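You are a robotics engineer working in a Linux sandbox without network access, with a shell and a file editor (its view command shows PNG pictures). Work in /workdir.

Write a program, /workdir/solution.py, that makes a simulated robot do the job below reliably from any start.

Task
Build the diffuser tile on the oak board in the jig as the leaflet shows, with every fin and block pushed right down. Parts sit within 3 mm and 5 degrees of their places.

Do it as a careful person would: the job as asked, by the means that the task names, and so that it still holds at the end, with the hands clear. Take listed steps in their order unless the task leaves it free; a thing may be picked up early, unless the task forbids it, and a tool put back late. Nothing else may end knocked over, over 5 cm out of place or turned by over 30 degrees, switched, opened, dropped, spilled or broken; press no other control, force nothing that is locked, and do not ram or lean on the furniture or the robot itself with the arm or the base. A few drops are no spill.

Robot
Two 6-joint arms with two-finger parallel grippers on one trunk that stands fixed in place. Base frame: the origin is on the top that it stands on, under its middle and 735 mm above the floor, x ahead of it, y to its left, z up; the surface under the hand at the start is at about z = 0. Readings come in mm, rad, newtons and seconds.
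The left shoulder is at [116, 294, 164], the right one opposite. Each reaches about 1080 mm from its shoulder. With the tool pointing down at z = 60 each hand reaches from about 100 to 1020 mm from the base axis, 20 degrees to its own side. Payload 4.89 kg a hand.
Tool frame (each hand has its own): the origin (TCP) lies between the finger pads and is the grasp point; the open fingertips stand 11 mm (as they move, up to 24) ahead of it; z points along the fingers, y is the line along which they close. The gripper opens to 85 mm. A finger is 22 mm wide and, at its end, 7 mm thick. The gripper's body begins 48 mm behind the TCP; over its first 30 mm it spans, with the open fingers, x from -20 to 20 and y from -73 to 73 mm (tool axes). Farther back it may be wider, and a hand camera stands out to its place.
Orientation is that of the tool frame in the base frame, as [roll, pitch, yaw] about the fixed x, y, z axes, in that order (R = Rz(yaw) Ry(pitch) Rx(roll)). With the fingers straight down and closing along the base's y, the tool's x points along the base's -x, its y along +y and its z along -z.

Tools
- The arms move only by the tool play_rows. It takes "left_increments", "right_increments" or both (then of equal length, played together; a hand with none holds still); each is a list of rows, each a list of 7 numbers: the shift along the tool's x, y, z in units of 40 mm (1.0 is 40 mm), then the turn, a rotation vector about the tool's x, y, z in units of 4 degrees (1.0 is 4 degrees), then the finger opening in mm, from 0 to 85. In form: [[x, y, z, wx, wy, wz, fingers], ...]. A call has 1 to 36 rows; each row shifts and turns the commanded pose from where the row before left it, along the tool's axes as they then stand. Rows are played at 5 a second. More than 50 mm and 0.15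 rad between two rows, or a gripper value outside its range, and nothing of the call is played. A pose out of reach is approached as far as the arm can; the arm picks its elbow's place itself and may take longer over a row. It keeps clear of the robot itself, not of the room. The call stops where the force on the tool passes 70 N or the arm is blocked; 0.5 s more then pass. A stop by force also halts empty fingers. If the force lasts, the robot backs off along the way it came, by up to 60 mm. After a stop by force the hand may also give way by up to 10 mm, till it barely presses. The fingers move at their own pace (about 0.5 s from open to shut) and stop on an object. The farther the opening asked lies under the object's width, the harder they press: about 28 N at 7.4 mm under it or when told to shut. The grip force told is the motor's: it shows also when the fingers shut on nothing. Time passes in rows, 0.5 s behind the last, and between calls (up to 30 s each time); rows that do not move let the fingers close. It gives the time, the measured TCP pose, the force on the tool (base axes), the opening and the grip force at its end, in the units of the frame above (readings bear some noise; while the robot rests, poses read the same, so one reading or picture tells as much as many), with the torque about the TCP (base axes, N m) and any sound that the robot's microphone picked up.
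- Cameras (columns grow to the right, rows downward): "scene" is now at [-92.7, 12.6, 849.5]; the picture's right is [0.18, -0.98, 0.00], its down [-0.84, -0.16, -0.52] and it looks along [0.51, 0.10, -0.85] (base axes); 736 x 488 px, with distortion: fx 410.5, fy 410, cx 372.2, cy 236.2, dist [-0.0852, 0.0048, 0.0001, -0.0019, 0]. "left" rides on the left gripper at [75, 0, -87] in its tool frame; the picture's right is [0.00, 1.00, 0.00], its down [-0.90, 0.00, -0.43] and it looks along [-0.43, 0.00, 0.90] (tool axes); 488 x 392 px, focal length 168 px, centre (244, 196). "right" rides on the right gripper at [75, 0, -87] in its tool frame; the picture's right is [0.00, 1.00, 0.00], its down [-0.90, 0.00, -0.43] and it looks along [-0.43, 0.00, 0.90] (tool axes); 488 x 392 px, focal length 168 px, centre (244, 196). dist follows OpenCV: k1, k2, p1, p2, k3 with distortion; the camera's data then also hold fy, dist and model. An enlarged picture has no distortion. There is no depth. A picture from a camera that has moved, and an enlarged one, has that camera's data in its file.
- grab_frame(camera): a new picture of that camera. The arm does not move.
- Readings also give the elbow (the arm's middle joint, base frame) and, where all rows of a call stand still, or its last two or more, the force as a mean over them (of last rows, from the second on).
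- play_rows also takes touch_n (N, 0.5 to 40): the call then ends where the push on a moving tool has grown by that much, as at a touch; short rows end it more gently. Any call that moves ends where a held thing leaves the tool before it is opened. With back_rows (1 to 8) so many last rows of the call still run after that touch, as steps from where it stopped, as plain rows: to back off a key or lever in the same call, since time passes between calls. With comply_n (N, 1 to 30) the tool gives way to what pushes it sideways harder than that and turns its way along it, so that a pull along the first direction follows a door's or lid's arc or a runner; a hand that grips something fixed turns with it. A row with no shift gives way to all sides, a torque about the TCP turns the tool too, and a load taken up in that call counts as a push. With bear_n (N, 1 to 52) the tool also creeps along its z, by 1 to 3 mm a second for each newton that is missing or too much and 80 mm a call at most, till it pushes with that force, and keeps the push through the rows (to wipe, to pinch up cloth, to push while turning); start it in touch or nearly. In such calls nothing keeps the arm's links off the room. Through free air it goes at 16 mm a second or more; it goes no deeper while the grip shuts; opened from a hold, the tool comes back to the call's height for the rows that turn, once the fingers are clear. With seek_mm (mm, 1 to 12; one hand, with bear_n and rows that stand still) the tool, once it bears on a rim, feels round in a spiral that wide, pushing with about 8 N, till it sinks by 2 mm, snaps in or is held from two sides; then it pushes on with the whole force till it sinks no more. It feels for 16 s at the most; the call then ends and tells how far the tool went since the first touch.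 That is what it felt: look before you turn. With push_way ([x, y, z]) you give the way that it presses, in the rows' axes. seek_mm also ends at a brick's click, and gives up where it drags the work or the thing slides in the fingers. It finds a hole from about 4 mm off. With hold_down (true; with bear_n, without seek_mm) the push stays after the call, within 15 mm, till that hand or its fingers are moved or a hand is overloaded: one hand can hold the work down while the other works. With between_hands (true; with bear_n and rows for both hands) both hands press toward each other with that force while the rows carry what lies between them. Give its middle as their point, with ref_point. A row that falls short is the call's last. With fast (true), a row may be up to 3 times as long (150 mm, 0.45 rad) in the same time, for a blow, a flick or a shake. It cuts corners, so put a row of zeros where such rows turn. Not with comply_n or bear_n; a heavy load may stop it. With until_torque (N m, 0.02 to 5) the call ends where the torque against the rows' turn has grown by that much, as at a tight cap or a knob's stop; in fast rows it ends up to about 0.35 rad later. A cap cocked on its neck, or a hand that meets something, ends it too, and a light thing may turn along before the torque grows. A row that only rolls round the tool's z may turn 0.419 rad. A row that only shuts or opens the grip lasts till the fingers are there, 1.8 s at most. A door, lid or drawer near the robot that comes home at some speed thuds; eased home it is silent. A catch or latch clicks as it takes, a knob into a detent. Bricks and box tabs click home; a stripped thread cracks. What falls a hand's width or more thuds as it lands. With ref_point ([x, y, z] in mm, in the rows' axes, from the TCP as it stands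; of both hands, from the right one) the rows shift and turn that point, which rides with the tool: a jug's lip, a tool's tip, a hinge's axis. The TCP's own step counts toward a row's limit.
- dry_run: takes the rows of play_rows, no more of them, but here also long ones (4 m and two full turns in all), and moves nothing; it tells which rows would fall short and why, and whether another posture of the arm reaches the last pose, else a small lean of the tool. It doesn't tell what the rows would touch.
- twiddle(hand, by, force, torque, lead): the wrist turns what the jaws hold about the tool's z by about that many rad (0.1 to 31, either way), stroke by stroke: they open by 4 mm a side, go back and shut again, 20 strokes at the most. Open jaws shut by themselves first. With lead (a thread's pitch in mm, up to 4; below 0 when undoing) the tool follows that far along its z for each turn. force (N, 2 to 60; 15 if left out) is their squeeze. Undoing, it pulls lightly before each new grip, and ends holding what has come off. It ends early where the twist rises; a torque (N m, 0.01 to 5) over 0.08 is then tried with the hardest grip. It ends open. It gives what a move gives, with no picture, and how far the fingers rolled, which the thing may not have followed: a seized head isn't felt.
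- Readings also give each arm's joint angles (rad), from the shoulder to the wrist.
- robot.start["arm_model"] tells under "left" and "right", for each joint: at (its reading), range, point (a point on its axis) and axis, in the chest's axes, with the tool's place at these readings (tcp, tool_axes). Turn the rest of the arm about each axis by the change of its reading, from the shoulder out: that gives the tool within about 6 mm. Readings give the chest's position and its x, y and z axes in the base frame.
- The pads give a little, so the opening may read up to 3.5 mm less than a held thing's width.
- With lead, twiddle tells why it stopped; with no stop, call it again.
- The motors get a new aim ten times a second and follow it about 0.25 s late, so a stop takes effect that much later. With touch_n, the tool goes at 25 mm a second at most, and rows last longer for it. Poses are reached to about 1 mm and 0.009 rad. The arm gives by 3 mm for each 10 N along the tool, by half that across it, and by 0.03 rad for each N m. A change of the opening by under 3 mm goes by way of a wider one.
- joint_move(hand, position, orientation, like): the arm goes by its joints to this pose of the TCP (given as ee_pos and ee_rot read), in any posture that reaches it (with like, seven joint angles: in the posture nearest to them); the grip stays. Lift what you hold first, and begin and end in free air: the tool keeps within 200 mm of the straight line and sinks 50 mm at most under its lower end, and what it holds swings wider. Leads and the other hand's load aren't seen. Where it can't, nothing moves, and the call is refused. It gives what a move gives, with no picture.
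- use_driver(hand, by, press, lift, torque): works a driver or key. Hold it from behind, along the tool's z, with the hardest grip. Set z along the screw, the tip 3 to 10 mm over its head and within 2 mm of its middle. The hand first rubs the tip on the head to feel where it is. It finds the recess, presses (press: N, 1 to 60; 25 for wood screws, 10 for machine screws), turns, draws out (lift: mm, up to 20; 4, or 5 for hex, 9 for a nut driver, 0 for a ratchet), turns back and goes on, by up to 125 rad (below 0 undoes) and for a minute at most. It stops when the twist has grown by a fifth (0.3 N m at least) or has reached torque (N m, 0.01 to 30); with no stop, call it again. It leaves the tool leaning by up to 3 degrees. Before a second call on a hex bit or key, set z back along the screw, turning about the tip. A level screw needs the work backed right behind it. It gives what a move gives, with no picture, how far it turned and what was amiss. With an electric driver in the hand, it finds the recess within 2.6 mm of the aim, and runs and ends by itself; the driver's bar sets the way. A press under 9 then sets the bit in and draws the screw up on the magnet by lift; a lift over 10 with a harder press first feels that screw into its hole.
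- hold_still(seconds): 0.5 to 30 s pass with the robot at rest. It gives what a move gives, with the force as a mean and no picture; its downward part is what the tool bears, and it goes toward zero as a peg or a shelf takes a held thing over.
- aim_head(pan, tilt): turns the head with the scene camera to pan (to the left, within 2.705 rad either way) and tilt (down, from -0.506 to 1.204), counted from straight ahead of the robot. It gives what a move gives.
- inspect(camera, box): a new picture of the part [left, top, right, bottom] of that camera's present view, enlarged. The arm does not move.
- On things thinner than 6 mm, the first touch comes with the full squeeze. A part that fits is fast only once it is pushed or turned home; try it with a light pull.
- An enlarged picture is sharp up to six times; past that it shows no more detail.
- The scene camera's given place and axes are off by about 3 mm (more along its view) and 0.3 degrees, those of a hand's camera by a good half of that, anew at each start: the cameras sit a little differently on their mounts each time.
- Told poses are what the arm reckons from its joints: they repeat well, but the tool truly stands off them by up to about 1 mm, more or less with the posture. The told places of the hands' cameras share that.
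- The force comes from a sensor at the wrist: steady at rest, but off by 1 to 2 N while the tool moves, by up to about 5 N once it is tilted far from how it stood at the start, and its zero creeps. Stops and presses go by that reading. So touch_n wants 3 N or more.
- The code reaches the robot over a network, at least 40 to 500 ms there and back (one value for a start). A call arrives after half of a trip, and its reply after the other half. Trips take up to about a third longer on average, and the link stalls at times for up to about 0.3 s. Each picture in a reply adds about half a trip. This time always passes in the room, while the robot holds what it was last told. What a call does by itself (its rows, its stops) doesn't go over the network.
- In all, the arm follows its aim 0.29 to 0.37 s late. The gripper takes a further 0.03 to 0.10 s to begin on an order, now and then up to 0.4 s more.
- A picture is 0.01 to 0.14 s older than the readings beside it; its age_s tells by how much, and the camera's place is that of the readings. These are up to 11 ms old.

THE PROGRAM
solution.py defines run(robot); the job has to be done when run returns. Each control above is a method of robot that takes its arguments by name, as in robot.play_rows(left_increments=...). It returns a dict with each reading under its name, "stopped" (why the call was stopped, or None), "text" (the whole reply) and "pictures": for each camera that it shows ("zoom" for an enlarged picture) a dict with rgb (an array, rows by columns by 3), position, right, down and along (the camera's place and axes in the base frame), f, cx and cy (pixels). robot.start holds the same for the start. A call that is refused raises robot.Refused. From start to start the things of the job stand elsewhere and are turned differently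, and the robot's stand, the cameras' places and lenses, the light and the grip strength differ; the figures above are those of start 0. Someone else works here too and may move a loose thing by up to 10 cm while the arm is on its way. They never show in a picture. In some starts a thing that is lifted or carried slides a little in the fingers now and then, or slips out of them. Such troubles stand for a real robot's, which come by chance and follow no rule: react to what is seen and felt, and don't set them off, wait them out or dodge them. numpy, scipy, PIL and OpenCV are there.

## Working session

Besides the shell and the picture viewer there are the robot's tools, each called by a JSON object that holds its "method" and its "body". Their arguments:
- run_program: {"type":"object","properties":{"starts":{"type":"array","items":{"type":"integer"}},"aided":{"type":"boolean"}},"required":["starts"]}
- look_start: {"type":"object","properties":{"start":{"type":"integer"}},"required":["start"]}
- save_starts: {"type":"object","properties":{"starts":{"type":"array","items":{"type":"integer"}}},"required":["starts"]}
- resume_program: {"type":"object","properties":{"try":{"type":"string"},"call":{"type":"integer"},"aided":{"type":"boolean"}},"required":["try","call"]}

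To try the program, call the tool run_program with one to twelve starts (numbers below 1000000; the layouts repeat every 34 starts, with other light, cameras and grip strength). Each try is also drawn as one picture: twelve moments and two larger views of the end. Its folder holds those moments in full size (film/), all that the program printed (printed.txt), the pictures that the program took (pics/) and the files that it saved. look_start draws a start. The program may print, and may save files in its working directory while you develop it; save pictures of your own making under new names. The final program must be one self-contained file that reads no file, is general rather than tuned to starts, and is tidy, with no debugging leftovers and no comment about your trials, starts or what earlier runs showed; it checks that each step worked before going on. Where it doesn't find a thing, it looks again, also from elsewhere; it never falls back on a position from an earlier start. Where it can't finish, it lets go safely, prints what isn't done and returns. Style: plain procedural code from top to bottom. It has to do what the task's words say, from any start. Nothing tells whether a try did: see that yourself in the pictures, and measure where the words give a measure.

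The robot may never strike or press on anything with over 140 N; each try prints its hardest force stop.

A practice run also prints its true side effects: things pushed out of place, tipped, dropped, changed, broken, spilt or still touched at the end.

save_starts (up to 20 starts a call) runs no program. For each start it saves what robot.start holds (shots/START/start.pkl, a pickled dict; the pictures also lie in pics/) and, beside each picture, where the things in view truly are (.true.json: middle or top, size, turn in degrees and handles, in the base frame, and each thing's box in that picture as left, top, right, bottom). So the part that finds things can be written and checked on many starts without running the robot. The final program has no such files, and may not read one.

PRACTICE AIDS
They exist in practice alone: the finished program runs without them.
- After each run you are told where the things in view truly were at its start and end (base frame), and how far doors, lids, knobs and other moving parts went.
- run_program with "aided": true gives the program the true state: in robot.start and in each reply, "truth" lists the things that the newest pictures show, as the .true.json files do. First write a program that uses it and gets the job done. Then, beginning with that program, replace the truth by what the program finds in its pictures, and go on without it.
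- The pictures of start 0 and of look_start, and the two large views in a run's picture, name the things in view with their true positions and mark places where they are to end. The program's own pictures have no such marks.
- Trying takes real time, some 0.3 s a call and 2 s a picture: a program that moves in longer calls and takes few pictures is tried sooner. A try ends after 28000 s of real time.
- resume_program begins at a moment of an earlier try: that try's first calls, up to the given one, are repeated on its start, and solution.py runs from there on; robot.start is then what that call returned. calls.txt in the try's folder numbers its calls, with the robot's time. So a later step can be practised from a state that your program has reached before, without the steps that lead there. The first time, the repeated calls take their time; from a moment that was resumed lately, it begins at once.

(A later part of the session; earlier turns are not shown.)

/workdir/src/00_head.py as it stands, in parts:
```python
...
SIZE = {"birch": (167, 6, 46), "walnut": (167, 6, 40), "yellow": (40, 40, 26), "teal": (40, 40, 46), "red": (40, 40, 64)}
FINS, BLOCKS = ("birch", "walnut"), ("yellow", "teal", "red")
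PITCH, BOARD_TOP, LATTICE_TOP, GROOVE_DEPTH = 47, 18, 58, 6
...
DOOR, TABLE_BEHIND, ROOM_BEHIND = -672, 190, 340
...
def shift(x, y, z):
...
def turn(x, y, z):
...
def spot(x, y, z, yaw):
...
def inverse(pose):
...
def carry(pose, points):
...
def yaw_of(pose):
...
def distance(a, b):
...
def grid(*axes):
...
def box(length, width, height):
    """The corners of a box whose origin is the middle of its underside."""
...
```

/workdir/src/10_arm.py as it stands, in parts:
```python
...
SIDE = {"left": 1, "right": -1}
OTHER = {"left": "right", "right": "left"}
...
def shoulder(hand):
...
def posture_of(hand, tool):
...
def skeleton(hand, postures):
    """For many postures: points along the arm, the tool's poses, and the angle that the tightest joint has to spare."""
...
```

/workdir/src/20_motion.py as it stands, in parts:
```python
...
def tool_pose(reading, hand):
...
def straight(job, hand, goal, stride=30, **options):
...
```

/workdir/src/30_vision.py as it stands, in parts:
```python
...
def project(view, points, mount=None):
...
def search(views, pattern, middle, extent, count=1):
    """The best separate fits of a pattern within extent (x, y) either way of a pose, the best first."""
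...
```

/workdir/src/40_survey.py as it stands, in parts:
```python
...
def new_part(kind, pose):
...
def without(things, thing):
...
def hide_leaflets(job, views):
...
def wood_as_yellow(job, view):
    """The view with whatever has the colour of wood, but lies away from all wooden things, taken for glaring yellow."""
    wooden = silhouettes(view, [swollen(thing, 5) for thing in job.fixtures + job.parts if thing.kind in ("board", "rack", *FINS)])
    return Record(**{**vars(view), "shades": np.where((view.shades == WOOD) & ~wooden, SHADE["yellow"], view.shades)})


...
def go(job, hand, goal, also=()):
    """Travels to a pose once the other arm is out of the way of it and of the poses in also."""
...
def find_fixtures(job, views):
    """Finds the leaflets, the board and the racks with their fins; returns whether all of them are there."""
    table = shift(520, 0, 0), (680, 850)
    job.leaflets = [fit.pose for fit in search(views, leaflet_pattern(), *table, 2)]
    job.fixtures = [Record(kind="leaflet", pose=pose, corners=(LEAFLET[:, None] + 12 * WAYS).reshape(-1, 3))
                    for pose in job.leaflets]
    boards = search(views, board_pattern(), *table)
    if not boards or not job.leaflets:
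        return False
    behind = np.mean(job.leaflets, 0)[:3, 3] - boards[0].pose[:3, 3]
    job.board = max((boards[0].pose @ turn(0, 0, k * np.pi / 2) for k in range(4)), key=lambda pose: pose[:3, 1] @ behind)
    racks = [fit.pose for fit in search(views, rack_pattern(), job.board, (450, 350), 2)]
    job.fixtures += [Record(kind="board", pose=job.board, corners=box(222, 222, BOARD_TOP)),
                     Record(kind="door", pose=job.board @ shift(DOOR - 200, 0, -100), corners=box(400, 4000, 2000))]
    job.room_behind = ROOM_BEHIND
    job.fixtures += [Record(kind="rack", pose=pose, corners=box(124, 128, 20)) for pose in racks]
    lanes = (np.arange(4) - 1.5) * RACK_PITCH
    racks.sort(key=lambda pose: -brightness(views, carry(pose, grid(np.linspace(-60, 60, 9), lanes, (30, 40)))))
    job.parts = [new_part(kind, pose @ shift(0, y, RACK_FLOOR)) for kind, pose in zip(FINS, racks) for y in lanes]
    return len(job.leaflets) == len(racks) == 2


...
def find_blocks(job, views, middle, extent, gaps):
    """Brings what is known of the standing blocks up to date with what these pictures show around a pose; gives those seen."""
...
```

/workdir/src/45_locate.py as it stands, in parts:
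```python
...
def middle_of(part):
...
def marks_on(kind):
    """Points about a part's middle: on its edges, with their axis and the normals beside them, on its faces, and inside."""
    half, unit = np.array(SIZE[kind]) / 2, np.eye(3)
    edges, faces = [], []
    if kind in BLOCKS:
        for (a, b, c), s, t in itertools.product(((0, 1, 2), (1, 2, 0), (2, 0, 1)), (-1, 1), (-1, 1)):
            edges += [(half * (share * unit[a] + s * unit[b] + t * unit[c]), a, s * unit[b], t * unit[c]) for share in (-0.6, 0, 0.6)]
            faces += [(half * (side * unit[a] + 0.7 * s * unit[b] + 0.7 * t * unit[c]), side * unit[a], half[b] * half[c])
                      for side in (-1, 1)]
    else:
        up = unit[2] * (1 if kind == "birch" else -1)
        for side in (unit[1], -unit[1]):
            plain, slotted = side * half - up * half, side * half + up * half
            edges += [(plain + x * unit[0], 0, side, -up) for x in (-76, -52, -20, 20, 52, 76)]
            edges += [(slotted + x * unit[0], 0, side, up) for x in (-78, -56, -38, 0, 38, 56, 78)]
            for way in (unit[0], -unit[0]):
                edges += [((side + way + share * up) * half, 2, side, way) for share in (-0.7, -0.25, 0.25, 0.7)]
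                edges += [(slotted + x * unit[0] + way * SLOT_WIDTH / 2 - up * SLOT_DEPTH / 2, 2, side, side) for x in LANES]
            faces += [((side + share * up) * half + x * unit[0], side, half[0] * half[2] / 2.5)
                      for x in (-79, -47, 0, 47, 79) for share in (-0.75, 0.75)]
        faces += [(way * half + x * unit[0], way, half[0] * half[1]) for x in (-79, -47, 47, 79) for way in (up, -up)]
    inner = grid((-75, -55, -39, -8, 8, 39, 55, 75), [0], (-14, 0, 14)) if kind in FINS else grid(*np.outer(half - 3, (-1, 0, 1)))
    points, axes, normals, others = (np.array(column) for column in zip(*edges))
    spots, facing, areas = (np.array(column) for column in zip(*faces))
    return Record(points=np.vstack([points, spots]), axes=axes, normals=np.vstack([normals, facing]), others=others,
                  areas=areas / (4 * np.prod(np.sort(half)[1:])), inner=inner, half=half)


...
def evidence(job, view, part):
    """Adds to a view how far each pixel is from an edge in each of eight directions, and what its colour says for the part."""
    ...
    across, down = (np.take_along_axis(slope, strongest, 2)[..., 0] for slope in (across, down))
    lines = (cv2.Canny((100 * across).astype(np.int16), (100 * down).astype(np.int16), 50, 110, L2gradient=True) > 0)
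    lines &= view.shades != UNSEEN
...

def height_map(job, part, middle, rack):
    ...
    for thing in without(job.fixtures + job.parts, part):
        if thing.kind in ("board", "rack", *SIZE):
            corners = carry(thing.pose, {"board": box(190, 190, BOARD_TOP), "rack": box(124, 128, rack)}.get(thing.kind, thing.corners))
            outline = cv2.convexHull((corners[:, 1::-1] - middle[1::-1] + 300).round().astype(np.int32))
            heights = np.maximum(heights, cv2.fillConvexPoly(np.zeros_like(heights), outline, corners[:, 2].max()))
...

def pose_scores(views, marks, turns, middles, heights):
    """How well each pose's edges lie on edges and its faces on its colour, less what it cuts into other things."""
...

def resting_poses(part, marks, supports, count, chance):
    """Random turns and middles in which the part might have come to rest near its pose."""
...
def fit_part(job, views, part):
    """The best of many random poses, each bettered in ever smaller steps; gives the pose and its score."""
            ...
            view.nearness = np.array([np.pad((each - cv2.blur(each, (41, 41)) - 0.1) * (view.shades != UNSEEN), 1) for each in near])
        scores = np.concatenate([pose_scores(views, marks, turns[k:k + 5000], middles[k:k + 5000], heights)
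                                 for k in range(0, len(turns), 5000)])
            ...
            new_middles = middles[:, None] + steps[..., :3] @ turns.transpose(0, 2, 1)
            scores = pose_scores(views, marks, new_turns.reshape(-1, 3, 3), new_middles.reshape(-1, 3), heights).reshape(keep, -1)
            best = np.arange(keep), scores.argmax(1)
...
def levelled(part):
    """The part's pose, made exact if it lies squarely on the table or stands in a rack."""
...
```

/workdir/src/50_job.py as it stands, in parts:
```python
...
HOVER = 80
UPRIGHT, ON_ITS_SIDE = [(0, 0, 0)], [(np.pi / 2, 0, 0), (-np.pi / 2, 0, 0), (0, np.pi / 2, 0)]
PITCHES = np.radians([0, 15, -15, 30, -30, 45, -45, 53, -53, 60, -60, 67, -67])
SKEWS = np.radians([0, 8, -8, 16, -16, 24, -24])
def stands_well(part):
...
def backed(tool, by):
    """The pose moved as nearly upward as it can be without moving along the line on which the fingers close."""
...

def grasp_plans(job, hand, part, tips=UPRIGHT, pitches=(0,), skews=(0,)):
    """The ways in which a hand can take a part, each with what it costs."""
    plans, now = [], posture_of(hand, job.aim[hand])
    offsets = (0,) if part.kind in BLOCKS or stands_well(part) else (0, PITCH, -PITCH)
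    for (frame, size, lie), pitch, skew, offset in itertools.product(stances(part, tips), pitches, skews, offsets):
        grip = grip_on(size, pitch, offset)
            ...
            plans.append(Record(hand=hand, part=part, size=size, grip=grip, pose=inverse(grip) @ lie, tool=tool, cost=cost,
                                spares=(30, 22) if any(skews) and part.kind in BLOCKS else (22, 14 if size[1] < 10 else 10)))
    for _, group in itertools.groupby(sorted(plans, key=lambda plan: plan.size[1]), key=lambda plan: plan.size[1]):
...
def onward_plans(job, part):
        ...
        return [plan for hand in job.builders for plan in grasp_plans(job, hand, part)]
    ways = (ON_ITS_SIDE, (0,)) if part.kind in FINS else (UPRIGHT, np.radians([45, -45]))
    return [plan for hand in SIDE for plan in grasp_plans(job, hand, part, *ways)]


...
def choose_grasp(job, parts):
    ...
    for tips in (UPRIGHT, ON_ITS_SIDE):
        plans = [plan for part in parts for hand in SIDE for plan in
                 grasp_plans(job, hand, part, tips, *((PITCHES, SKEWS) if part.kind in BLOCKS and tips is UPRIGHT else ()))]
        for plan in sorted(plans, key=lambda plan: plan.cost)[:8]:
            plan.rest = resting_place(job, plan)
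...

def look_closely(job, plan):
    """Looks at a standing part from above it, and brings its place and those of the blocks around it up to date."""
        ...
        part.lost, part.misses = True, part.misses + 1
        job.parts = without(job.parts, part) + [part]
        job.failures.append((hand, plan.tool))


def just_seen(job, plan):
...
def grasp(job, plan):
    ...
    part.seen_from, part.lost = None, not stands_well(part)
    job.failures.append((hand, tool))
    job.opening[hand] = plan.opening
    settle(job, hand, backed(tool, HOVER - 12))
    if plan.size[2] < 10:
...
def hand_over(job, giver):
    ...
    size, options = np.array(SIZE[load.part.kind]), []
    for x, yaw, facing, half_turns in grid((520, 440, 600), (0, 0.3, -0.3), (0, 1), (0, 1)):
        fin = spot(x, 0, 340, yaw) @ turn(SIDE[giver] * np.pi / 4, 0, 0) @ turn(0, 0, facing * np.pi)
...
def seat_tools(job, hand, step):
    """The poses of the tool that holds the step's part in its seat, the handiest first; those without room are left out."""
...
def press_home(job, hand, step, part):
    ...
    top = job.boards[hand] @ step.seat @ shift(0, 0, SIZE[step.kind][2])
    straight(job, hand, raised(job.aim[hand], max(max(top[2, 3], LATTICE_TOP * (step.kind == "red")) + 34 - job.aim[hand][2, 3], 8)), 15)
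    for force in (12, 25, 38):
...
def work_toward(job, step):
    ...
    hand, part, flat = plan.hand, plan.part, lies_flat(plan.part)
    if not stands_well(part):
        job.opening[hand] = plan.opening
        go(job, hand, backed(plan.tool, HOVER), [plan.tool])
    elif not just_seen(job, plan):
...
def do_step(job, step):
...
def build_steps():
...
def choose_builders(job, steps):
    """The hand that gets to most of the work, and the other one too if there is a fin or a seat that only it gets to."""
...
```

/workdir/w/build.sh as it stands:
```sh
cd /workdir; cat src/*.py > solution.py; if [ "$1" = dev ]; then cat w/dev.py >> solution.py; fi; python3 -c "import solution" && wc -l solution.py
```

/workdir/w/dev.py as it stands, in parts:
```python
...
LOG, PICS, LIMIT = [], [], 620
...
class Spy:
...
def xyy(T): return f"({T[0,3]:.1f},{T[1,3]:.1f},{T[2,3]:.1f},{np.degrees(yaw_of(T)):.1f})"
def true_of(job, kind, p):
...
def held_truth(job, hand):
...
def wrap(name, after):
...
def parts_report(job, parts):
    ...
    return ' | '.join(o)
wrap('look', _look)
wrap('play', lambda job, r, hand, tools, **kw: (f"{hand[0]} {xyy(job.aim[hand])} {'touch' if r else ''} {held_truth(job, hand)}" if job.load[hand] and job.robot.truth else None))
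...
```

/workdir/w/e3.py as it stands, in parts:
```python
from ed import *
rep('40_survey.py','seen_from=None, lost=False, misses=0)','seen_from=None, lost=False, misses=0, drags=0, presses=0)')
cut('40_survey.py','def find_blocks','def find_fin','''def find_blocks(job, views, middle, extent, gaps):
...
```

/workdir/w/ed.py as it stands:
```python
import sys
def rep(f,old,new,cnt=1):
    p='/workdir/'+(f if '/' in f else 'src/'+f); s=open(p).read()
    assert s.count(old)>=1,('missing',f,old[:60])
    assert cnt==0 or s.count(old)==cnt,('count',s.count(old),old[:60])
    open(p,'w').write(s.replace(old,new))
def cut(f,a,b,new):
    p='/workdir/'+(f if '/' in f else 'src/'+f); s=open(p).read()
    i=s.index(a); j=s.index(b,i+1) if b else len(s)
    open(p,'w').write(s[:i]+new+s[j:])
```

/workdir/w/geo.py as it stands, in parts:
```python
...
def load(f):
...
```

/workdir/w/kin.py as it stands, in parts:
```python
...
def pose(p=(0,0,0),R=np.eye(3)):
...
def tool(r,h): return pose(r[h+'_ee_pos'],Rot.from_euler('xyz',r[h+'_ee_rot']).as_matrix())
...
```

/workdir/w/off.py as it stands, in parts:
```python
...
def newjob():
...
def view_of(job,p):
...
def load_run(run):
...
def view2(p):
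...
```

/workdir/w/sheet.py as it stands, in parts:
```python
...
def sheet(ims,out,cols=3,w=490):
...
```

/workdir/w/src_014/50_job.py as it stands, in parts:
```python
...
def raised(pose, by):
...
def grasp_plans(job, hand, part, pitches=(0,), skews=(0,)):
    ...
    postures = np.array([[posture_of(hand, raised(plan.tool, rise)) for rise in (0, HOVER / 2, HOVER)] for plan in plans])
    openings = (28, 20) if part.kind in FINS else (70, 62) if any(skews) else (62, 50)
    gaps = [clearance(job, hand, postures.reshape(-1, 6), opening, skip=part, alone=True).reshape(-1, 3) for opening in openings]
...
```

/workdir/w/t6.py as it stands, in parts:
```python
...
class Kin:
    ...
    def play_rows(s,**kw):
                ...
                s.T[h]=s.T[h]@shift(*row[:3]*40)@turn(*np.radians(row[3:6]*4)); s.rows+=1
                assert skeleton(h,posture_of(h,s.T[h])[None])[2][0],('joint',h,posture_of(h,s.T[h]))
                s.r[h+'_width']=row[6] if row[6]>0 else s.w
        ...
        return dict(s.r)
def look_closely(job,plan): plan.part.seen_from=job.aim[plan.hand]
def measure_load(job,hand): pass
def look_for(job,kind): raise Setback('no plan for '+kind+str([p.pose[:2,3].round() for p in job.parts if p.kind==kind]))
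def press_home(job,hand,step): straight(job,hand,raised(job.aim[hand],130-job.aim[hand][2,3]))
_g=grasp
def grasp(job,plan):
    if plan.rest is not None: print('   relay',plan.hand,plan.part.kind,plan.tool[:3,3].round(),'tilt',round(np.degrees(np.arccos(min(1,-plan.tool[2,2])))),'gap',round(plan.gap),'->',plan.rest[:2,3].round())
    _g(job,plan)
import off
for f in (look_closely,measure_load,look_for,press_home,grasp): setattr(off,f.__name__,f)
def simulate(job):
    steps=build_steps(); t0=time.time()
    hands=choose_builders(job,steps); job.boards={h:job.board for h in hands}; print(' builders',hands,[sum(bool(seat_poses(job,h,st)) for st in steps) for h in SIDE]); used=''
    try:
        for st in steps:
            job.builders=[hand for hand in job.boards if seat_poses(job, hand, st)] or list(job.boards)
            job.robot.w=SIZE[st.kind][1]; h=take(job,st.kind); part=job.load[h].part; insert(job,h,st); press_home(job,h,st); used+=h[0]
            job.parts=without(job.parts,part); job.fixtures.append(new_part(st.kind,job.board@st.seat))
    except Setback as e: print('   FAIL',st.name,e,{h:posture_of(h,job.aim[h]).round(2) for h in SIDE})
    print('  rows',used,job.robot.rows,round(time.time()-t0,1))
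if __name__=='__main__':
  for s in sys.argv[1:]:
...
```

```bash
cd /workdir/w && cat > e4.py <<'E'
from ed import *
rep('50_job.py','max(max(top[2, 3], LATTICE_TOP * (step.kind == "red")) + 34 - job.aim[hand][2, 3], 8)','max(top[2, 3] + 34 - job.aim[hand][2, 3], 26)')
rep('50_job.py','''        job.parts = without(job.parts, part) + [part]
        job.failures.append((hand, plan.tool))
''','''        job.parts = without(job.parts, part) + [part]
    else:
        job.failures.pop()
''')
rep('50_job.py','''    job.failures.append((hand, tool))
    job.opening[hand] = plan.opening
    settle''','''    job.opening[hand] = plan.opening
    settle''')
rep('50_job.py','''    if not stands_well(part):
        job.opening[hand] = plan.opening
''','''    job.failures.append((hand, plan.tool))  # counts against this grasp until it has worked
    if not stands_well(part):
        job.opening[hand] = plan.opening
''')
# dev logger
s=open('dev.py').read()
a=s.index("wrap('look', _look)")
s=s[:a]+'''import zlib, copy
STATES, FITS = {}, []
def snapshot(job):
    j = Record(**{k: v for k, v in vars(job).items() if k not in ('robot', 'views', 'reading')})
    return pickle.dumps(j)
def _grasp(job, r, plan):
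    STATES[job.robot.n] = snapshot(job)
    return f"{plan.hand[0]} {plan.part.kind} {plan.size} {xyy(plan.tool)} tilt {np.degrees(np.arccos(min(1,-plan.tool[2,2]))):.0f} open {plan.opening} gap {plan.gap:.0f} w {job.reading[plan.hand + '_width']} {'RELAY' if plan.rest is not None else ''}"
def _survey(job, r):
    STATES['views'] = zlib.compress(pickle.dumps([Record(**{k: v for k, v in vars(w).items() if k != 'rgb'}) for w in job.views]))
    return f"board {xyy(job.board)} leaf {[xyy(l) for l in job.leaflets]} " + ' '.join(p.kind[0] + xyy(p.pose) for p in job.parts[::4][:2] + job.parts[8:])
def _fit(job, r, views, part):
    c = carry(r[0], np.array([0, 0, SIZE[part.kind][2] / 2])); t = true_of(job, part.kind, c)
    FITS.append(dict(state=snapshot(job), index=[k for k, p in enumerate(job.parts) if p is part][0], pics=list(range(len(PICS) - len(views), len(PICS))), pose=r[0], score=r[1], truth=job.robot.truth))
    return f"#{len(PICS)-1} {part.kind} score {r[1]:.2f} mid {c} yaw {np.degrees(yaw_of(r[0])):.0f} tilt {np.degrees(np.arccos(r[0][2,2])):.0f} TRUE {t and (t['centre'], t['yaw'], t['tilt'])}"
wrap('look', _look)
wrap('play', lambda job, r, hand, tools, **kw: (f"{hand[0]} {xyy(job.aim[hand])} {'touch' if r else ''} {held_truth(job, hand)}" + (' SEEK ' + job.reading['text'][:300] if 'seek_mm' in kw else '') if job.load[hand] and (job.robot.truth or 'seek_mm' in kw) else None))
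wrap('survey', _survey)
wrap('calibrate', lambda job, r, hand, height: f"{hand} {r} board {xyy(job.boards.get(hand, job.board))} mount {job.mount[hand][:3,3]}")
wrap('look_closely', lambda job, r, plan: f"#{len(PICS)-1} {plan.hand[0]} " + (parts_report(job, [p for p in job.parts if p.seen_from is job.aim[plan.hand]]) or 'NOT SEEN ' + plan.part.kind + xyy(plan.part.pose) + str(true_of(job, plan.part.kind, plan.part.pose[:3,3]))))
wrap('look_for', lambda job, r, kind: f"#{len(PICS)-1} {kind} " + parts_report(job, [p for p in job.parts if p.kind == kind]) + ' TRUE ' + str([(t['centre'], t['yaw'], t['tilt']) for t in job.robot.truth or [] if kind in t['name']]))
wrap('grasp', _grasp)
wrap('fit_part', _fit)
wrap('push', lambda job, r, hand, goal, force: f"left {r:.1f} f {np.array(job.reading[hand + '_ft_force'])}" if job.load[hand] else f"tips {r-3:.1f} at {force}")
wrap('press_home', lambda job, r, hand, step, part: f"{step.name} done")
wrap('set_down', lambda job, r, hand, rest: f"{hand[0]} {xyy(rest)}")
wrap('hand_over', lambda job, r, hand: f"from {hand} {held_truth(job, OTHER[hand])}")
wrap('drag', lambda job, r, part: f"{part.kind} to {middle_of(part)} TRUE {true_of(job, part.kind, middle_of(part))}")
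for _n in ('insert', 'travel', 'free_hands', 'locate', 'work_toward'): wrap(_n, lambda *a, **k: None)
_run = run
def run(robot):
    spy = Spy(robot)
    try: _run(spy)
    except Exception: print(traceback.format_exc()[-900:])
    open('log.txt', 'w').write('\\n'.join(LOG) + '\\n'); pickle.dump(PICS, open('pics.pkl', 'wb')); pickle.dump((STATES, FITS), open('states.pkl', 'wb'))
    print('calls', spy.n, 'pics', len(PICS), LOG[-1][:12] if LOG else '')
'''
open('dev.py','w').write(s)
s=open('t6.py').read()
a=s.index('def look_closely'); b=s.index("if __name__")
s=s[:a]+'''def look_closely(job,plan):
    job.opening[plan.hand]=max(plan.opening,40); go(job,plan.hand,backed(plan.tool,HOVER),[plan.tool]); plan.part.seen_from=job.aim[plan.hand]; job.failures.pop()
def look_for(job,kind): raise KeyError('no plan for '+kind+str([p.pose[:2,3].round() for p in job.parts if p.kind==kind]))
def press_home(job,hand,step,part): straight(job,hand,raised(job.aim[hand],130-job.aim[hand][2,3])); job.used+=hand[0]
def locate(job,part): part.lost=False; part.pose=levelled(part)
_g=grasp
def grasp(job,plan):
    job.robot.w=plan.size[1]
    if plan.rest is not None: print('   relay',plan.hand,plan.part.kind,plan.size,plan.tool[:3,3].round(),'tilt',round(np.degrees(np.arccos(min(1,-plan.tool[2,2])))),'gap',round(plan.gap),'->',plan.rest[:2,3].round())
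    _g(job,plan)
import off
for f in (look_closely,look_for,press_home,grasp,locate): setattr(off,f.__name__,f)
def simulate(job):
    steps=build_steps(); t0=time.time()
    hands=choose_builders(job,steps); job.boards={h:job.board for h in hands}; print(' builders',hands,[sum(bool(seat_tools(job,h,st)) for st in steps) for h in SIDE]); job.used=''
    try:
        for st in steps: do_step(job,st)
    except (Setback,KeyError) as e: print('   FAIL',st.name,e,{h:posture_of(h,job.aim[h]).round(2) for h in SIDE})
    print('  rows',job.used,job.robot.rows,round(time.time()-t0,1))
'''+s[b:]
s=s.replace("assert skeleton(h,posture_of(h,s.T[h])[None])[2][0],","assert skeleton(h,posture_of(h,s.T[h])[None])[2][0]>-0.03,")
open('t6.py','w').write(s)
E
python3 e4.py; head -8 ../runs/014_start72/calls.txt | cut -c1-150; (python3 t6.py 013_start95 014_start101 014_start78 014_start72 > a.txt 2>&1 &) ; python3 t6.py 011_start59 011_start61 014_start83 011_start55 2>&1; sleep 20; cat a.txt
```

```text
1 2.3 s play_rows
2 4.6 s play_rows
3 10.1 s play_rows
4 10.1 s grab_frame
5 13.3 s play_rows
6 13.4 s grab_frame
7 16.7 s play_rows
8 16.8 s grab_frame
011_start59 True [('birch', array([ 261., -136.])), ('walnut', array([ 721., -271.]))] 0
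 builders ['left', 'right'] [17, 17]
   relay left yellow [40. 40. 26.] [  83. -285.   33.] tilt 15 gap 15 -> [ 348. -378.]
  rows llllrrrrrrlrrrlrr 1420 5.6
011_start61 True [('birch', array([801.,  92.])), ('walnut', array([370., 163.]))] 180
 builders ['left'] [17, 17]
   relay left yellow [40. 40. 26.] [931. 160.  33.] tilt 15 gap 15 -> [649. 290.]
   relay right yellow [40. 40. 26.] [190. 332.  34.] tilt 0 gap 17 -> [441. 285.]
   relay right red [40. 40. 64.] [ 97. 195.  72.] tilt 0 gap 47 -> [441. 285.]
   relay left yellow [40. 40. 26.] [931. -54.  27.] tilt 45 gap 5 -> [708.  30.]
   relay left red [40. 40. 64.] [1029.  -22.   60.] tilt 60 gap 10 -> [704.  32.]
  rows lllllllllllllllll 1668 20.6
014_start83 True [('birch', array([802., 253.])), ('walnut', array([418., 155.]))] 179
 builders ['left'] [17, 17]
   relay right yellow [40. 40. 26.] [195. 346.  33.] tilt 0 gap 17 -> [463. 286.]
   relay left yellow [40. 40. 26.] [934.  39.  30.] tilt 30 gap 12 -> [781.  36.]
   relay left red [40. 40. 64.] [1010.   35.   65.] tilt 45 gap 36 -> [776.  51.]
  rows lllllllllllllllll 1413 10.0
011_start55 True [('birch', array([290., 341.])), ('walnut', array([232., -27.]))] -90
 builders ['right'] [17, 17]
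   FAIL birch fin 4 'no plan for birch[array([183., 351.])]' {'left': array([ -0.8, 170. , 716. ,   0. ,   0. ,   0. ]), 'right': array([  0.9, 586.8, 208. ,   0. ,  -0. ,   0.6])}
  rows rrr 225 0.8
```

```bash
cd /workdir/w && cat a.txt; cat > t20.py <<'E'
from off import *
import json
# all layouts: which birch/walnut fins have a straight grasp by each hand (true places)
for s in range(34):
    th={}
    for c in ('scene','left','right'):
        for t in json.load(open(f'../shots/{s}/pics/000_{c}.true.json'))['things']: th[(t['name'],*t['centre'])]=t
    d=pickle.load(open(f'../shots/{s}/start.pkl','rb'))
    job=newjob(); job.aim={h:tool_pose(d,h) for h in SIDE}; job.room_behind=ROOM_BEHIND
    job.parts=[new_part([k for k in SIZE if k in t['name']][0],spot(*t['centre'][:2],t['foot_top_z'][0],np.radians(t['yaw']))) for t in th.values() if any(k in t['name'] for k in SIZE)]
    o=[]
    for p in job.parts:
        g=[max([q.gap for q in grasp_plans(job,h,p)],default=-1) for h in SIDE]
        near=min(np.linalg.norm(p.pose[:2,3]-shoulder(h)[:2]) for h in SIDE)
        if max(g)<1 and near<400: o.append((p.kind,p.pose[:2,3].astype(int).tolist(),round(near)))
    if o: print(s,o)
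E
python3 t20.py; grep -n "SETBACK\|grasp " ../runs/014_start72/log.txt | cut -c1-220 | head -20
```

```text
013_start95 True [('birch', array([798.,  93.])), ('walnut', array([372., 167.]))] 180
 builders ['left'] [17, 17]
   relay left yellow [40. 40. 26.] [932. 161.  33.] tilt 15 gap 15 -> [651. 292.]
   relay right yellow [40. 40. 26.] [192. 333.  34.] tilt 0 gap 15 -> [471. 287.]
   relay right red [40. 40. 64.] [100. 197.  72.] tilt 0 gap 35 -> [471. 287.]
   relay left yellow [40. 40. 26.] [931. -51.  25.] tilt 53 gap 5 -> [709.  34.]
   relay left red [40. 40. 64.] [1030.  -24.   63.] tilt 53 gap 27 -> [696.  26.]
  rows lllllllllllllllll 1659 20.0
014_start101 True [('birch', array([810.,  95.])), ('walnut', array([446., 113.]))] -180
 builders ['left'] [17, 17]
   relay right yellow [40. 40. 26.] [181. 201.  34.] tilt 0 gap 17 -> [400. 257.]
   relay left yellow [40. 40. 26.] [938.   1.  30.] tilt 30 gap 12 -> [780. 203.]
   relay left yellow [40. 40. 26.] [985. 168.  30.] tilt 30 gap 12 -> [779. 202.]
   relay left red [40. 40. 64.] [1044.   84.   60.] tilt 60 gap 10 -> [771. 204.]
  rows lllllllllllllllll 1514 16.3
014_start78 True [('birch', array([ 262., -191.])), ('walnut', array([ 741., -214.]))] 0
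 builders ['left', 'right'] [17, 17]
   relay right teal [40. 40. 46.] [ 922. -135.   53.] tilt 15 gap 18 -> [ 645. -355.]
  rows llllrrrrrrlrrrlrr 1433 5.1
014_start72 True [('birch', array([304., 259.])), ('walnut', array([ 312., -121.]))] -90
 builders ['right'] [17, 17]
   relay left red [40. 40. 64.] [301. 501.  72.] tilt 0 gap 10 -> [385. 269.]
   relay left yellow [40. 40. 26.] [ 202. -446.   33.] tilt 15 gap 13 -> [ 151. -149.]
   relay left teal [40. 40. 46.] [ 155. -297.   54.] tilt 0 gap 12 -> [ 146. -151.]
   relay right red [40. 40. 64.] [ 291. -399.   71.] tilt 15 gap 24 -> [ 151. -154.]
  rows rrrrrrrrrrrrrrrrr 1690 11.1
3 [('red', [214, 468], 161)]
10 [('yellow', [67, -284], 136)]
12 [('teal', [89, 46], 375)]
21 [('birch', [185, 351], 143), ('yellow', [322, 469], 267)]
25 [('yellow', [88, -294], 129)]
5:[ 50  122.4] grasp r birch (302.7,259.1,55.9,-84.0) tilt 0 open 28 gap 5 w 6.1 
62:[100  186.4] SETBACK in insert the birch fin 1 does not go in [('right', '(394.3,-12.0,145.8,-91.7)', 6.1)]
70:[114  209.2] grasp r birch (86.9,89.9,49.9,-93.5) tilt 0 open 28 gap 6 w 0.0 
71:[115  210.0] SETBACK in play stopped in row 1 (right hand): the held thing left the tool; the commanded pose is now the measured one [('right', '(86.7,89.8,128.8,-93.3)', 0.0)]
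74:[123  221.8] grasp r birch (87.0,90.0,55.9,-95.0) tilt 0 open 28 gap 10 w 6.1 
132:[174  285.4] SETBACK in insert the birch fin 1 does not go in [('right', '(394.3,-12.0,145.8,-91.7)', 6.1)]
134:[176  287.4] SETBACK in travel no free way [('right', '(394.3,-12.0,150.0,-91.7)', 6.1)]
```

```bash
cd /workdir/w && cat > e5.py <<'E'
from ed import *
rep('50_job.py','''def grasp_plans(job, hand, part, tips=UPRIGHT, pitches=(0,), skews=(0,)):
    """The ways in which a hand can take a part, each with what it costs."""
    plans, now = [], posture_of(hand, job.aim[hand])
    offsets = (0,) if part.kind in BLOCKS or stands_well(part) else (0, PITCH, -PITCH)
''','''def grasp_plans(job, hand, part, tips=UPRIGHT, varied=False):
    """The ways in which a hand can take a part, each with what it costs; varied ones may be slanting or off its middle."""
    plans, now = [], posture_of(hand, job.aim[hand])
    pitches, skews = (PITCHES, SKEWS) if varied and part.kind in BLOCKS and tips is UPRIGHT else ([0], [0])
    offsets = (0, PITCH, -PITCH) if varied and part.kind in FINS else [0]
''')
rep('50_job.py','if any(skews) and part.kind in BLOCKS else','if any(skews) else')
rep('50_job.py','''    ways = (ON_ITS_SIDE, (0,)) if part.kind in FINS else (UPRIGHT, np.radians([45, -45]))
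    return [plan for hand in SIDE for plan in grasp_plans(job, hand, part, *ways)]
''','''    return [plan for hand in SIDE for plan in grasp_plans(job, hand, part, ON_ITS_SIDE if part.kind in FINS else UPRIGHT, True)]
''')
rep('50_job.py','''        plans = [plan for part in parts for hand in SIDE for plan in
                 grasp_plans(job, hand, part, tips, *((PITCHES, SKEWS) if part.kind in BLOCKS and tips is UPRIGHT else ()))]
''','''        plans = [plan for part in parts for hand in SIDE for plan in grasp_plans(job, hand, part, tips, True)]
''')
E
python3 e5.py; python3 t6.py 011_start55 2>&1; cat > t21.py <<'E'
# offline: fallen parts through the planner (flat fins both sides, lying blocks)
from t6 import *
import t6
P=list(itertools.takewhile(lambda p:not p['window'],load_run(sys.argv[1])))
job0=newjob(); V=[view_of(job0,p) for p in P]; find_fixtures(job0,V); hide_leaflets(job0,V); find_blocks(job0,V,job0.board,(780,480),(4,7))
import copy
_h=off.hand_over
def ho(job,g):
    job.robot.w=6; _p=off.play
    ld=job.load[g]; ld.size=np.array([167,6,6.])
    _h(job,g); print('   handover',g,ld.grip[0,3],{h:posture_of(h,job.aim[h]).round(2).tolist() for h in SIDE})
off.hand_over=ho
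steps=build_steps()
for kind,x,y,yaw,roll in (('birch',0,-170,0,1),('birch',0,-170,0,-1),('birch',30,-230,1.2,1),('birch',30,-230,1.2,-1),('birch',0,-118,0,1),('red',0,-200,0.3,1),('yellow',0,-200,2,1),('teal',0,-135,0,1)):
    job=copy.deepcopy(job0); job.views=V; job.robot=Kin(job.reading); job.boards={h:job.board for h in choose_builders(job,steps)}; job.used=''
    job.parts=[p for p in job.parts if p.kind!=kind and np.linalg.norm(p.pose[:2,3]-carry(job.board,np.array([x,y,0]))[:2])>110]
    job.parts.append(new_part(kind,job.board@spot(x,y,SIZE[kind][1]/2,yaw)@turn(roll*np.pi/2,0,0)@shift(0,0,-SIZE[kind][2]/2)))
    t0=time.time(); print(kind,x,y,yaw,roll)
    try: do_step(job,[s for s in steps if s.kind==kind][0])
    except (Setback,KeyError) as e: print('FAIL',e)
    print('   ',job.used,job.robot.rows,round(time.time()-t0,1))
E
python3 t21.py 013_start95 2>&1 | cut -c1-220
```

```text
011_start55 True [('birch', array([290., 341.])), ('walnut', array([232., -27.]))] -90
 builders ['right'] [17, 17]
   relay right birch [167.   6.  46.] [178. 304.  56.] tilt 0 gap 11 -> [82. 84.]
   relay left yellow [40. 40. 26.] [413. 509.  34.] tilt 0 gap 17 -> [386. 311.]
   relay left yellow [40. 40. 26.] [326. 472.  33.] tilt 15 gap 15 -> [391. 344.]
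   relay left yellow [40. 40. 26.] [ 230. -325.   34.] tilt 0 gap 15 -> [ 357. -169.]
   relay left teal [40. 40. 46.] [ 179. -213.   54.] tilt 0 gap 37 -> [116.  70.]
  rows rrrrrrrrrrrrrrrrr 1789 14.5
birch 0 -170 0 1
   relay left birch [167.  46.   6.] [484. 247.  25.] tilt 0 gap 8 -> [573. 339.]
   handover left -47.0 {'left': [-0.12, 446.5, 441.48, -0.12, -0.78, -2.97], 'right': [0.2, 414.8, 382.43, -0.2, 0.77, -0.28]}
    l 312 1.2
birch 0 -170 0 -1
   relay left birch [167.  46.   6.] [484. 247.  25.] tilt 0 gap 8 -> [573. 339.]
   handover left -47.0 {'left': [-0.11, 509.98, 441.48, -0.11, -0.78, 0.15], 'right': [0.14, 565.03, 382.43, -0.14, 0.78, -0.2]}
    l 283 1.4
birch 30 -230 1.2 1
   relay left birch [167.  46.   6.] [484. 263.  25.] tilt 0 gap 8 -> [490. 295.]
   handover left 47.0 {'left': [-0.09, 601.33, 441.48, -0.09, -0.78, 0.13], 'right': [0.14, 565.03, 382.43, -0.14, 0.78, -0.2]}
    l 293 1.4
birch 30 -230 1.2 -1
   relay left birch [167.  46.   6.] [484. 263.  25.] tilt 0 gap 8 -> [460. 295.]
   handover left 47.0 {'left': [-0.13, 433.13, 441.48, -0.12, -0.78, -2.97], 'right': [0.17, 489.14, 382.43, -0.16, 0.77, -0.23]}
    l 295 1.2
birch 0 -118 0 1
FAIL 'no plan for birch[array([531., 172.])]'
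     0 0.1
red 0 -200 0.3 1
   relay left red [40. 40. 64.] [522. 308.  36.] tilt 45 gap 18 -> [517. 279.]
    l 181 0.6
yellow 0 -200 2 1
   relay left yellow [40. 40. 26.] [519. 271.  36.] tilt 45 gap 18 -> [545. 294.]
    l 157 0.6
teal 0 -135 0 1
   relay left teal [40. 40. 46.] [531. 236.  36.] tilt 45 gap 18 -> [517. 279.]
    l 174 0.7
```

```bash
cd /workdir/w && cat > t22.py <<'E'
from off import *
import re
run='014_start78'; P=load_run(run)
line=[l for l in open(f'../runs/{run}/log.txt') if ' calibrate ' in l][0]; print(line)
bx,by,bz,ba=map(float,re.search(r'board \((.*?)\)',line)[1].split(',')); board=spot(bx,by,bz,np.radians(ba))
hand=line.split('calibrate ')[1].split()[0]
mount=[p['mount'] for p in P if p['hand']==hand][-1]
ims=[]
for k in [k for k,p in enumerate(P) if p['window'] and p['hand']==hand][:2]:
  for z in (9,):
    p=dict(P[k],mount=mount); v=view2(p)
    g=grid(np.arange(130,-130,-0.33),np.arange(-130,130,0.33),[z])[:,[1,0,2]]
    u=project(v,carry(board,g)).astype(np.float32).reshape(788,788,2)
    im=cv2.remap(p['rgb'][:,:,::-1],u,None,cv2.INTER_LINEAR)
    for a in (-110,-95,-70,70,95,110):
        c=int((a+130)/0.33); cv2.line(im,(c,0),(c,787),(255,0,255),1); cv2.line(im,(0,c),(787,c),(255,0,255),1)
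    ims.append(im)
cv2.imwrite('a.png',np.hstack(ims))
E
python3 t22.py
```

```text
[ 43  120.1] calibrate left board (469.9,-174.5,-0.2,0.2) mount [ 73.   -1.9 -84.6]
```

View /workdir/w/a.png

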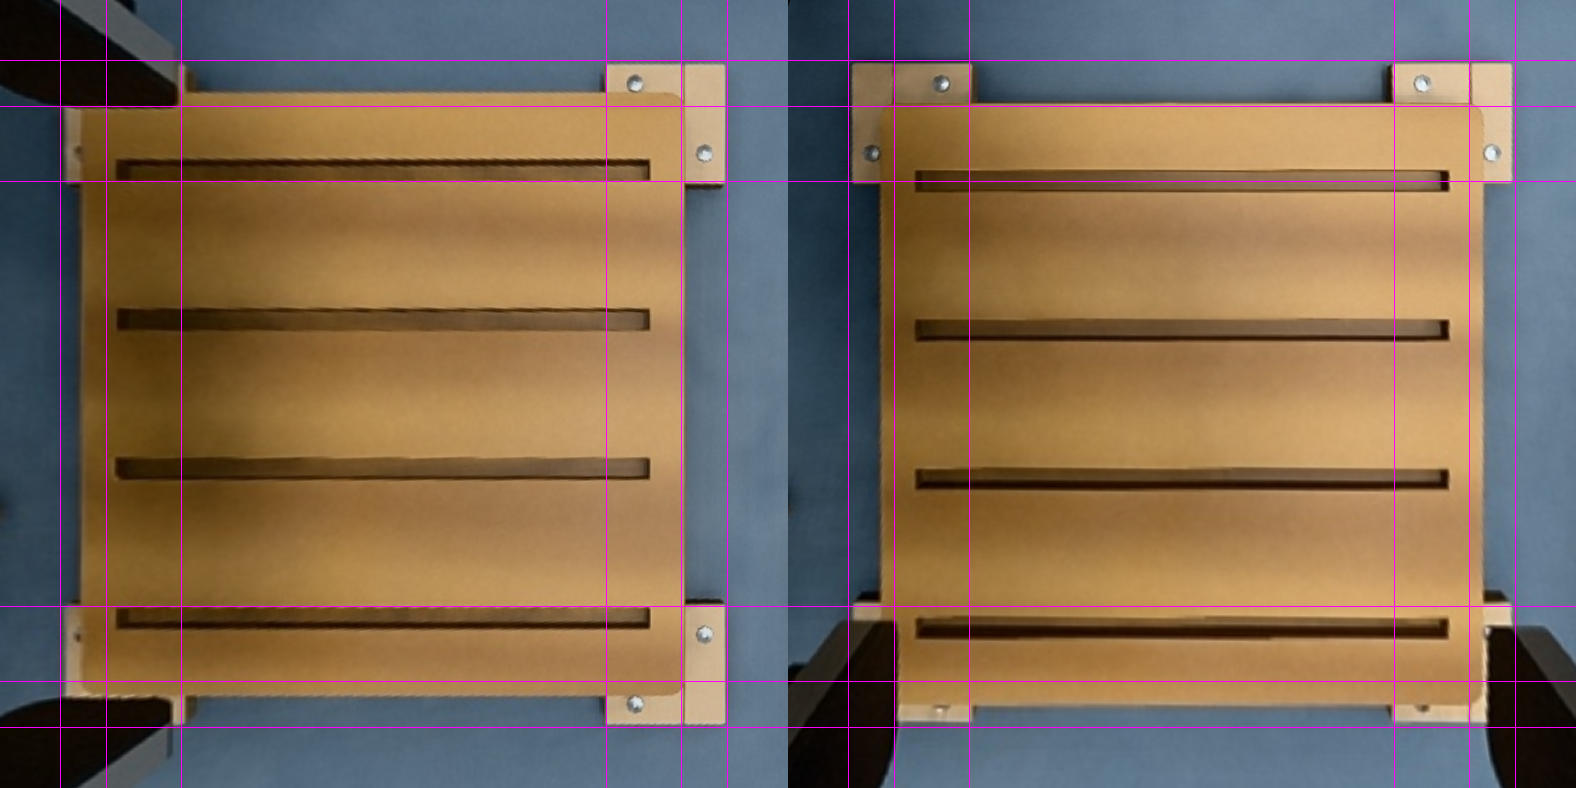

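```bash
cd /workdir/w && cat > e6.py <<'E'
from ed import *
rep('40_survey.py','''corners=box(222, 222, BOARD_TOP)),
''','''corners=box(190, 190, BOARD_TOP)),
                     *(Record(kind="jig", pose=job.board @ shift(*corner), corners=box(40, 40, 10)) for corner in box(180, 180, 0)[::2]),
''')
rep('40_survey.py','thing.kind in ("board", "rack", *FINS)','thing.kind in ("board", "jig", "rack", *FINS)')
rep('45_locate.py','''        if thing.kind in ("board", "rack", *SIZE):
            corners = carry(thing.pose, {"board": box(190, 190, BOARD_TOP), "rack": box(124, 128, rack)}.get(thing.kind, thing.corners))
''','''        if thing.kind not in ("leaflet", "door"):
            corners = carry(thing.pose, box(124, 128, rack) if thing.kind == "rack" else thing.corners)
''')
rep('50_job.py','(0, 0.3, -0.3), (0, 1)','(0, 0.25, -0.25, 0.5, -0.5), (0, 1)')
E
python3 e6.py; cat > t23.py <<'E'
from off import *
import re
def wire(im,v,part_pose,kind,c):
    u=project(v,carry(part_pose,box(*SIZE[kind])))
    for a in range(8):
        for b in (1,2,4):
            if not a&b: cv2.line(im,tuple((u[a]*8).astype(int)),tuple((u[a|b]*8).astype(int)),c,1,cv2.LINE_AA,3)
    t=project(v,carry(part_pose,np.array([0,0,SIZE[kind][2]]))); cv2.circle(im,tuple(t.astype(int)),3,c,-1)
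if __name__=='__main__':
  ims=[]
  for run,idx,kind,guess in (('014_start83',(21,22),'birch',spot(578,6,20,0)),('014_start0',(53,),'red',spot(301,36,0,1.4))):
    P=load_run(run); S=list(itertools.takewhile(lambda p:not p['window'],P))
    job=newjob(); V=[view_of(job,p) for p in S]; find_fixtures(job,V); hide_leaflets(job,V); find_blocks(job,V,job.board,(780,480),(4,7))
    job.parts=[p for p in job.parts if distance(p.pose,guess)>30]
    part=new_part(kind,guess); job.parts.append(part); W=[view2(P[k]) for k in idx]; t0=time.time()
    pose,score=fit_part(job,W,part); part.pose=pose
    print(run,score,middle_of(part),np.degrees(np.arccos(pose[2,2])),time.time()-t0)
    for v in W:
        im=v.rgb[:,:,::-1].copy(); wire(im,v,pose,kind,(0,255,0)); ims.append((run,im))
        ims.append(('e',np.dstack([np.uint8(255*(np.min(v.gaps,0)==0)),np.uint8(np.clip(v.colour[1:-1,1:-1],0,1)*160),np.uint8(np.clip(-v.colour[1:-1,1:-1],0,1)*100)])))
  sheet(ims,'a.png',3,540)
E
python3 t23.py
```

```text
014_start83 0.5451514439557744 [580.7 -49.1   7.6] 101.58280358407362 3.2417092323303223
014_start0 0.5808828448664403 [255.6  56.4  49.6] 12.803737415811169 1.2393381595611572
```

View /workdir/w/a.png

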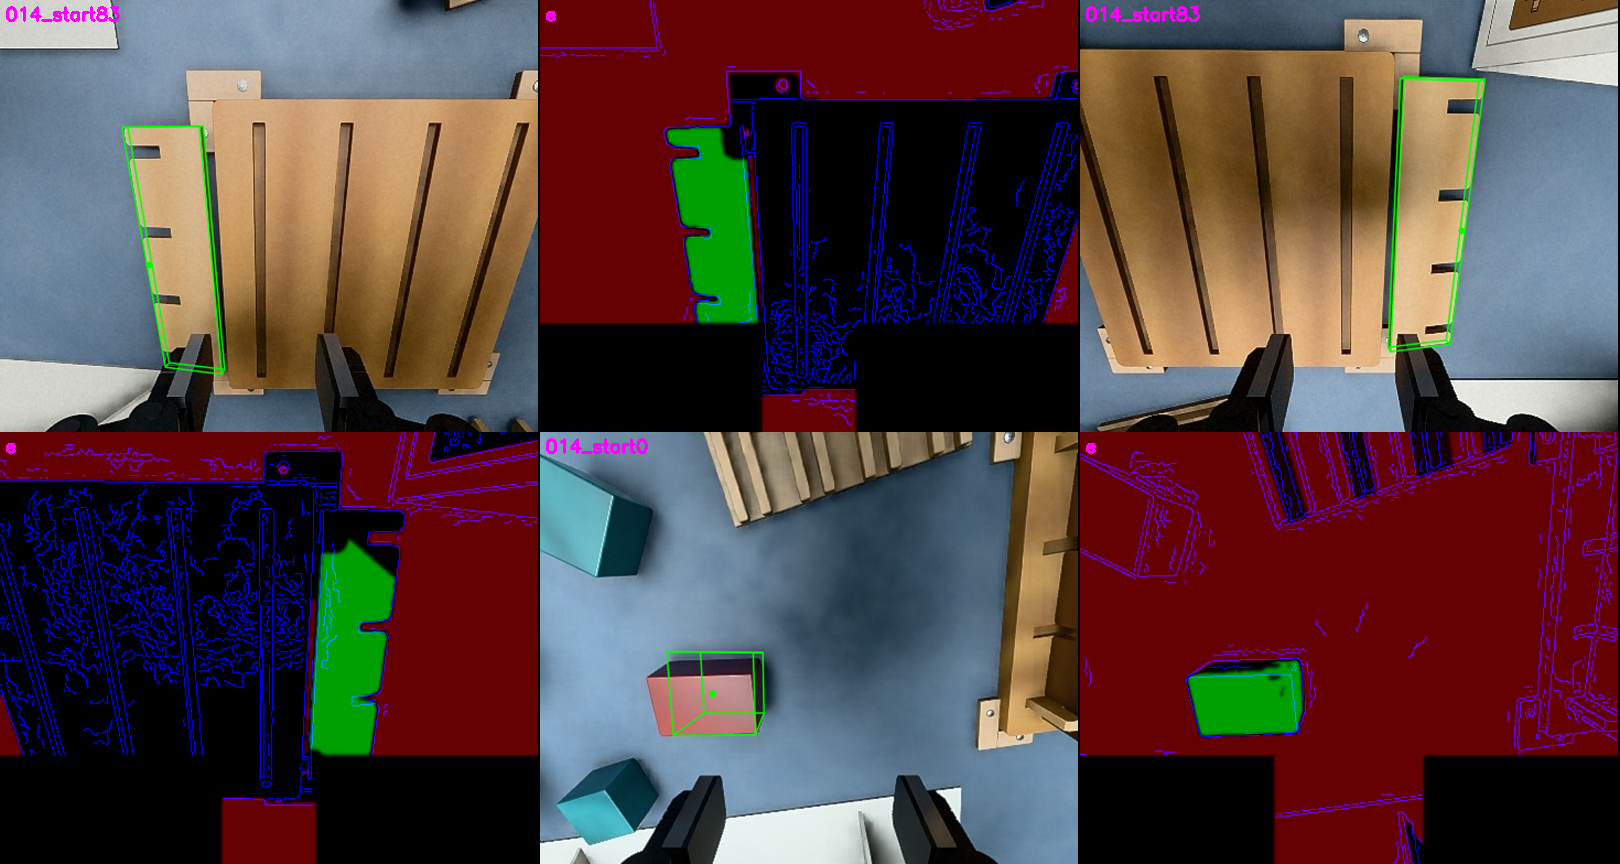

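```bash
cd /workdir/w && cat > e7.py <<'E'
from ed import *
rep('45_locate.py','''    return Record(points=np.vstack([points, spots]), axes=axes, normals=np.vstack([normals, facing]), others=others,
''','''    return Record(points=np.vstack([points, points + 3 * (normals + others), spots]), axes=axes, others=others,
                  normals=np.vstack([normals, facing]), depths=(np.vstack([points, spots]) * np.vstack([normals, facing])).sum(1),
''')
cut('45_locate.py','def pose_scores','def resting_poses','''def pose_scores(views, marks, turns, middles, heights, supports):
    """How well each pose's edges lie on edges and its outline on its colour, less what it sinks into things or floats."""
    inner = marks.inner @ turns.transpose(0, 2, 1) + middles[:, None]
    scores = (-0.1 * np.clip(heights(inner) - inner[..., 2], 0, 10).mean(1)
              - 0.01 * np.clip((inner[..., 2] - supports(inner)).min(1) - 9, 0, 20))
    count = len(marks.axes)
    for view in views:
        camera = inverse(view.tool @ view.mount)
        axes, centres = (camera[:3, :3] @ turns).transpose(0, 2, 1), carry(camera, middles)
        local = marks.points @ axes + centres[:, None]
        rays = local[..., :2] / local[..., 2:]
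        pixels = np.clip(rays * view.f + view.centre + 1.5, 0, np.array(view.colour.shape[::-1]) - 1).astype(int)
        columns, rows = pixels[..., 0], pixels[..., 1]
        eye = -np.einsum("nij,nj->ni", axes, centres)
        facing = eye @ marks.normals.T - marks.depths
        shown = np.add(facing[:, :count] > 0, eye @ marks.others.T > (marks.points[:count] * marks.others).sum(1), dtype=int)
        along = axes[:, marks.axes, :2] - rays[:, :count] * axes[:, marks.axes, 2:]
        direction = np.round(np.arctan2(along[..., 1], along[..., 0]) * 8 / np.pi).astype(int) % 8
        colour = view.colour[rows[:, count:], columns[:, count:]]
        on_edges = view.nearness[direction, rows[:, :count], columns[:, :count]] * (shown > 0)
        spilling = np.maximum(colour[:, :count], 0) * (shown == 1)
        on_colour = (colour[:, count:] * np.maximum(facing[:, count:], 0)) @ marks.areas / np.linalg.norm(eye, axis=1)
        scores += ((on_edges - 0.7 * spilling).mean(1) / 0.7 + 0.3 * on_colour) / len(views)
    return scores


''')
rep('45_locate.py','middles[k:k + 5000], heights)','middles[k:k + 5000], heights, supports)')
rep('45_locate.py','''new_middles.reshape(-1, 3), heights).reshape(keep, -1)''','''new_middles.reshape(-1, 3), heights,
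                                 supports).reshape(keep, tries)''')
rep('45_locate.py','(100 * down).astype(np.int16), 50, 110,','(100 * down).astype(np.int16), 80, 150,')
E
python3 e7.py; python3 t23.py; python3 t21.py 013_start95 2>&1 | cut -c1-200 | sed -n '1,3p;17,20p'; cd ..; sh w/build.sh dev
```

```text
014_start83 0.5651328007192581 [580.7 -49.1   7.8] 101.51365481409476 4.27231502532959
014_start0 0.5469530723707581 [246.6  47.3  42.5] 84.02300599629613 1.7116994857788086
birch 0 -170 0 1
   relay left birch [167.  46.   6.] [484. 247.  25.] tilt 0 gap 8 -> [573. 309.]
   handover left -47.0 {'left': [-0.19, 568.11, 441.48, 0.3, -0.74, 2.71], 'right': [0.33, 343.61, 382.43, -0.64, 0.5, -1.0]}
birch 0 -118 0 1
FAIL 'no plan for birch[array([531., 172.])]'
     122 0.2
red 0 -200 0.3 1
1486 solution.py
```

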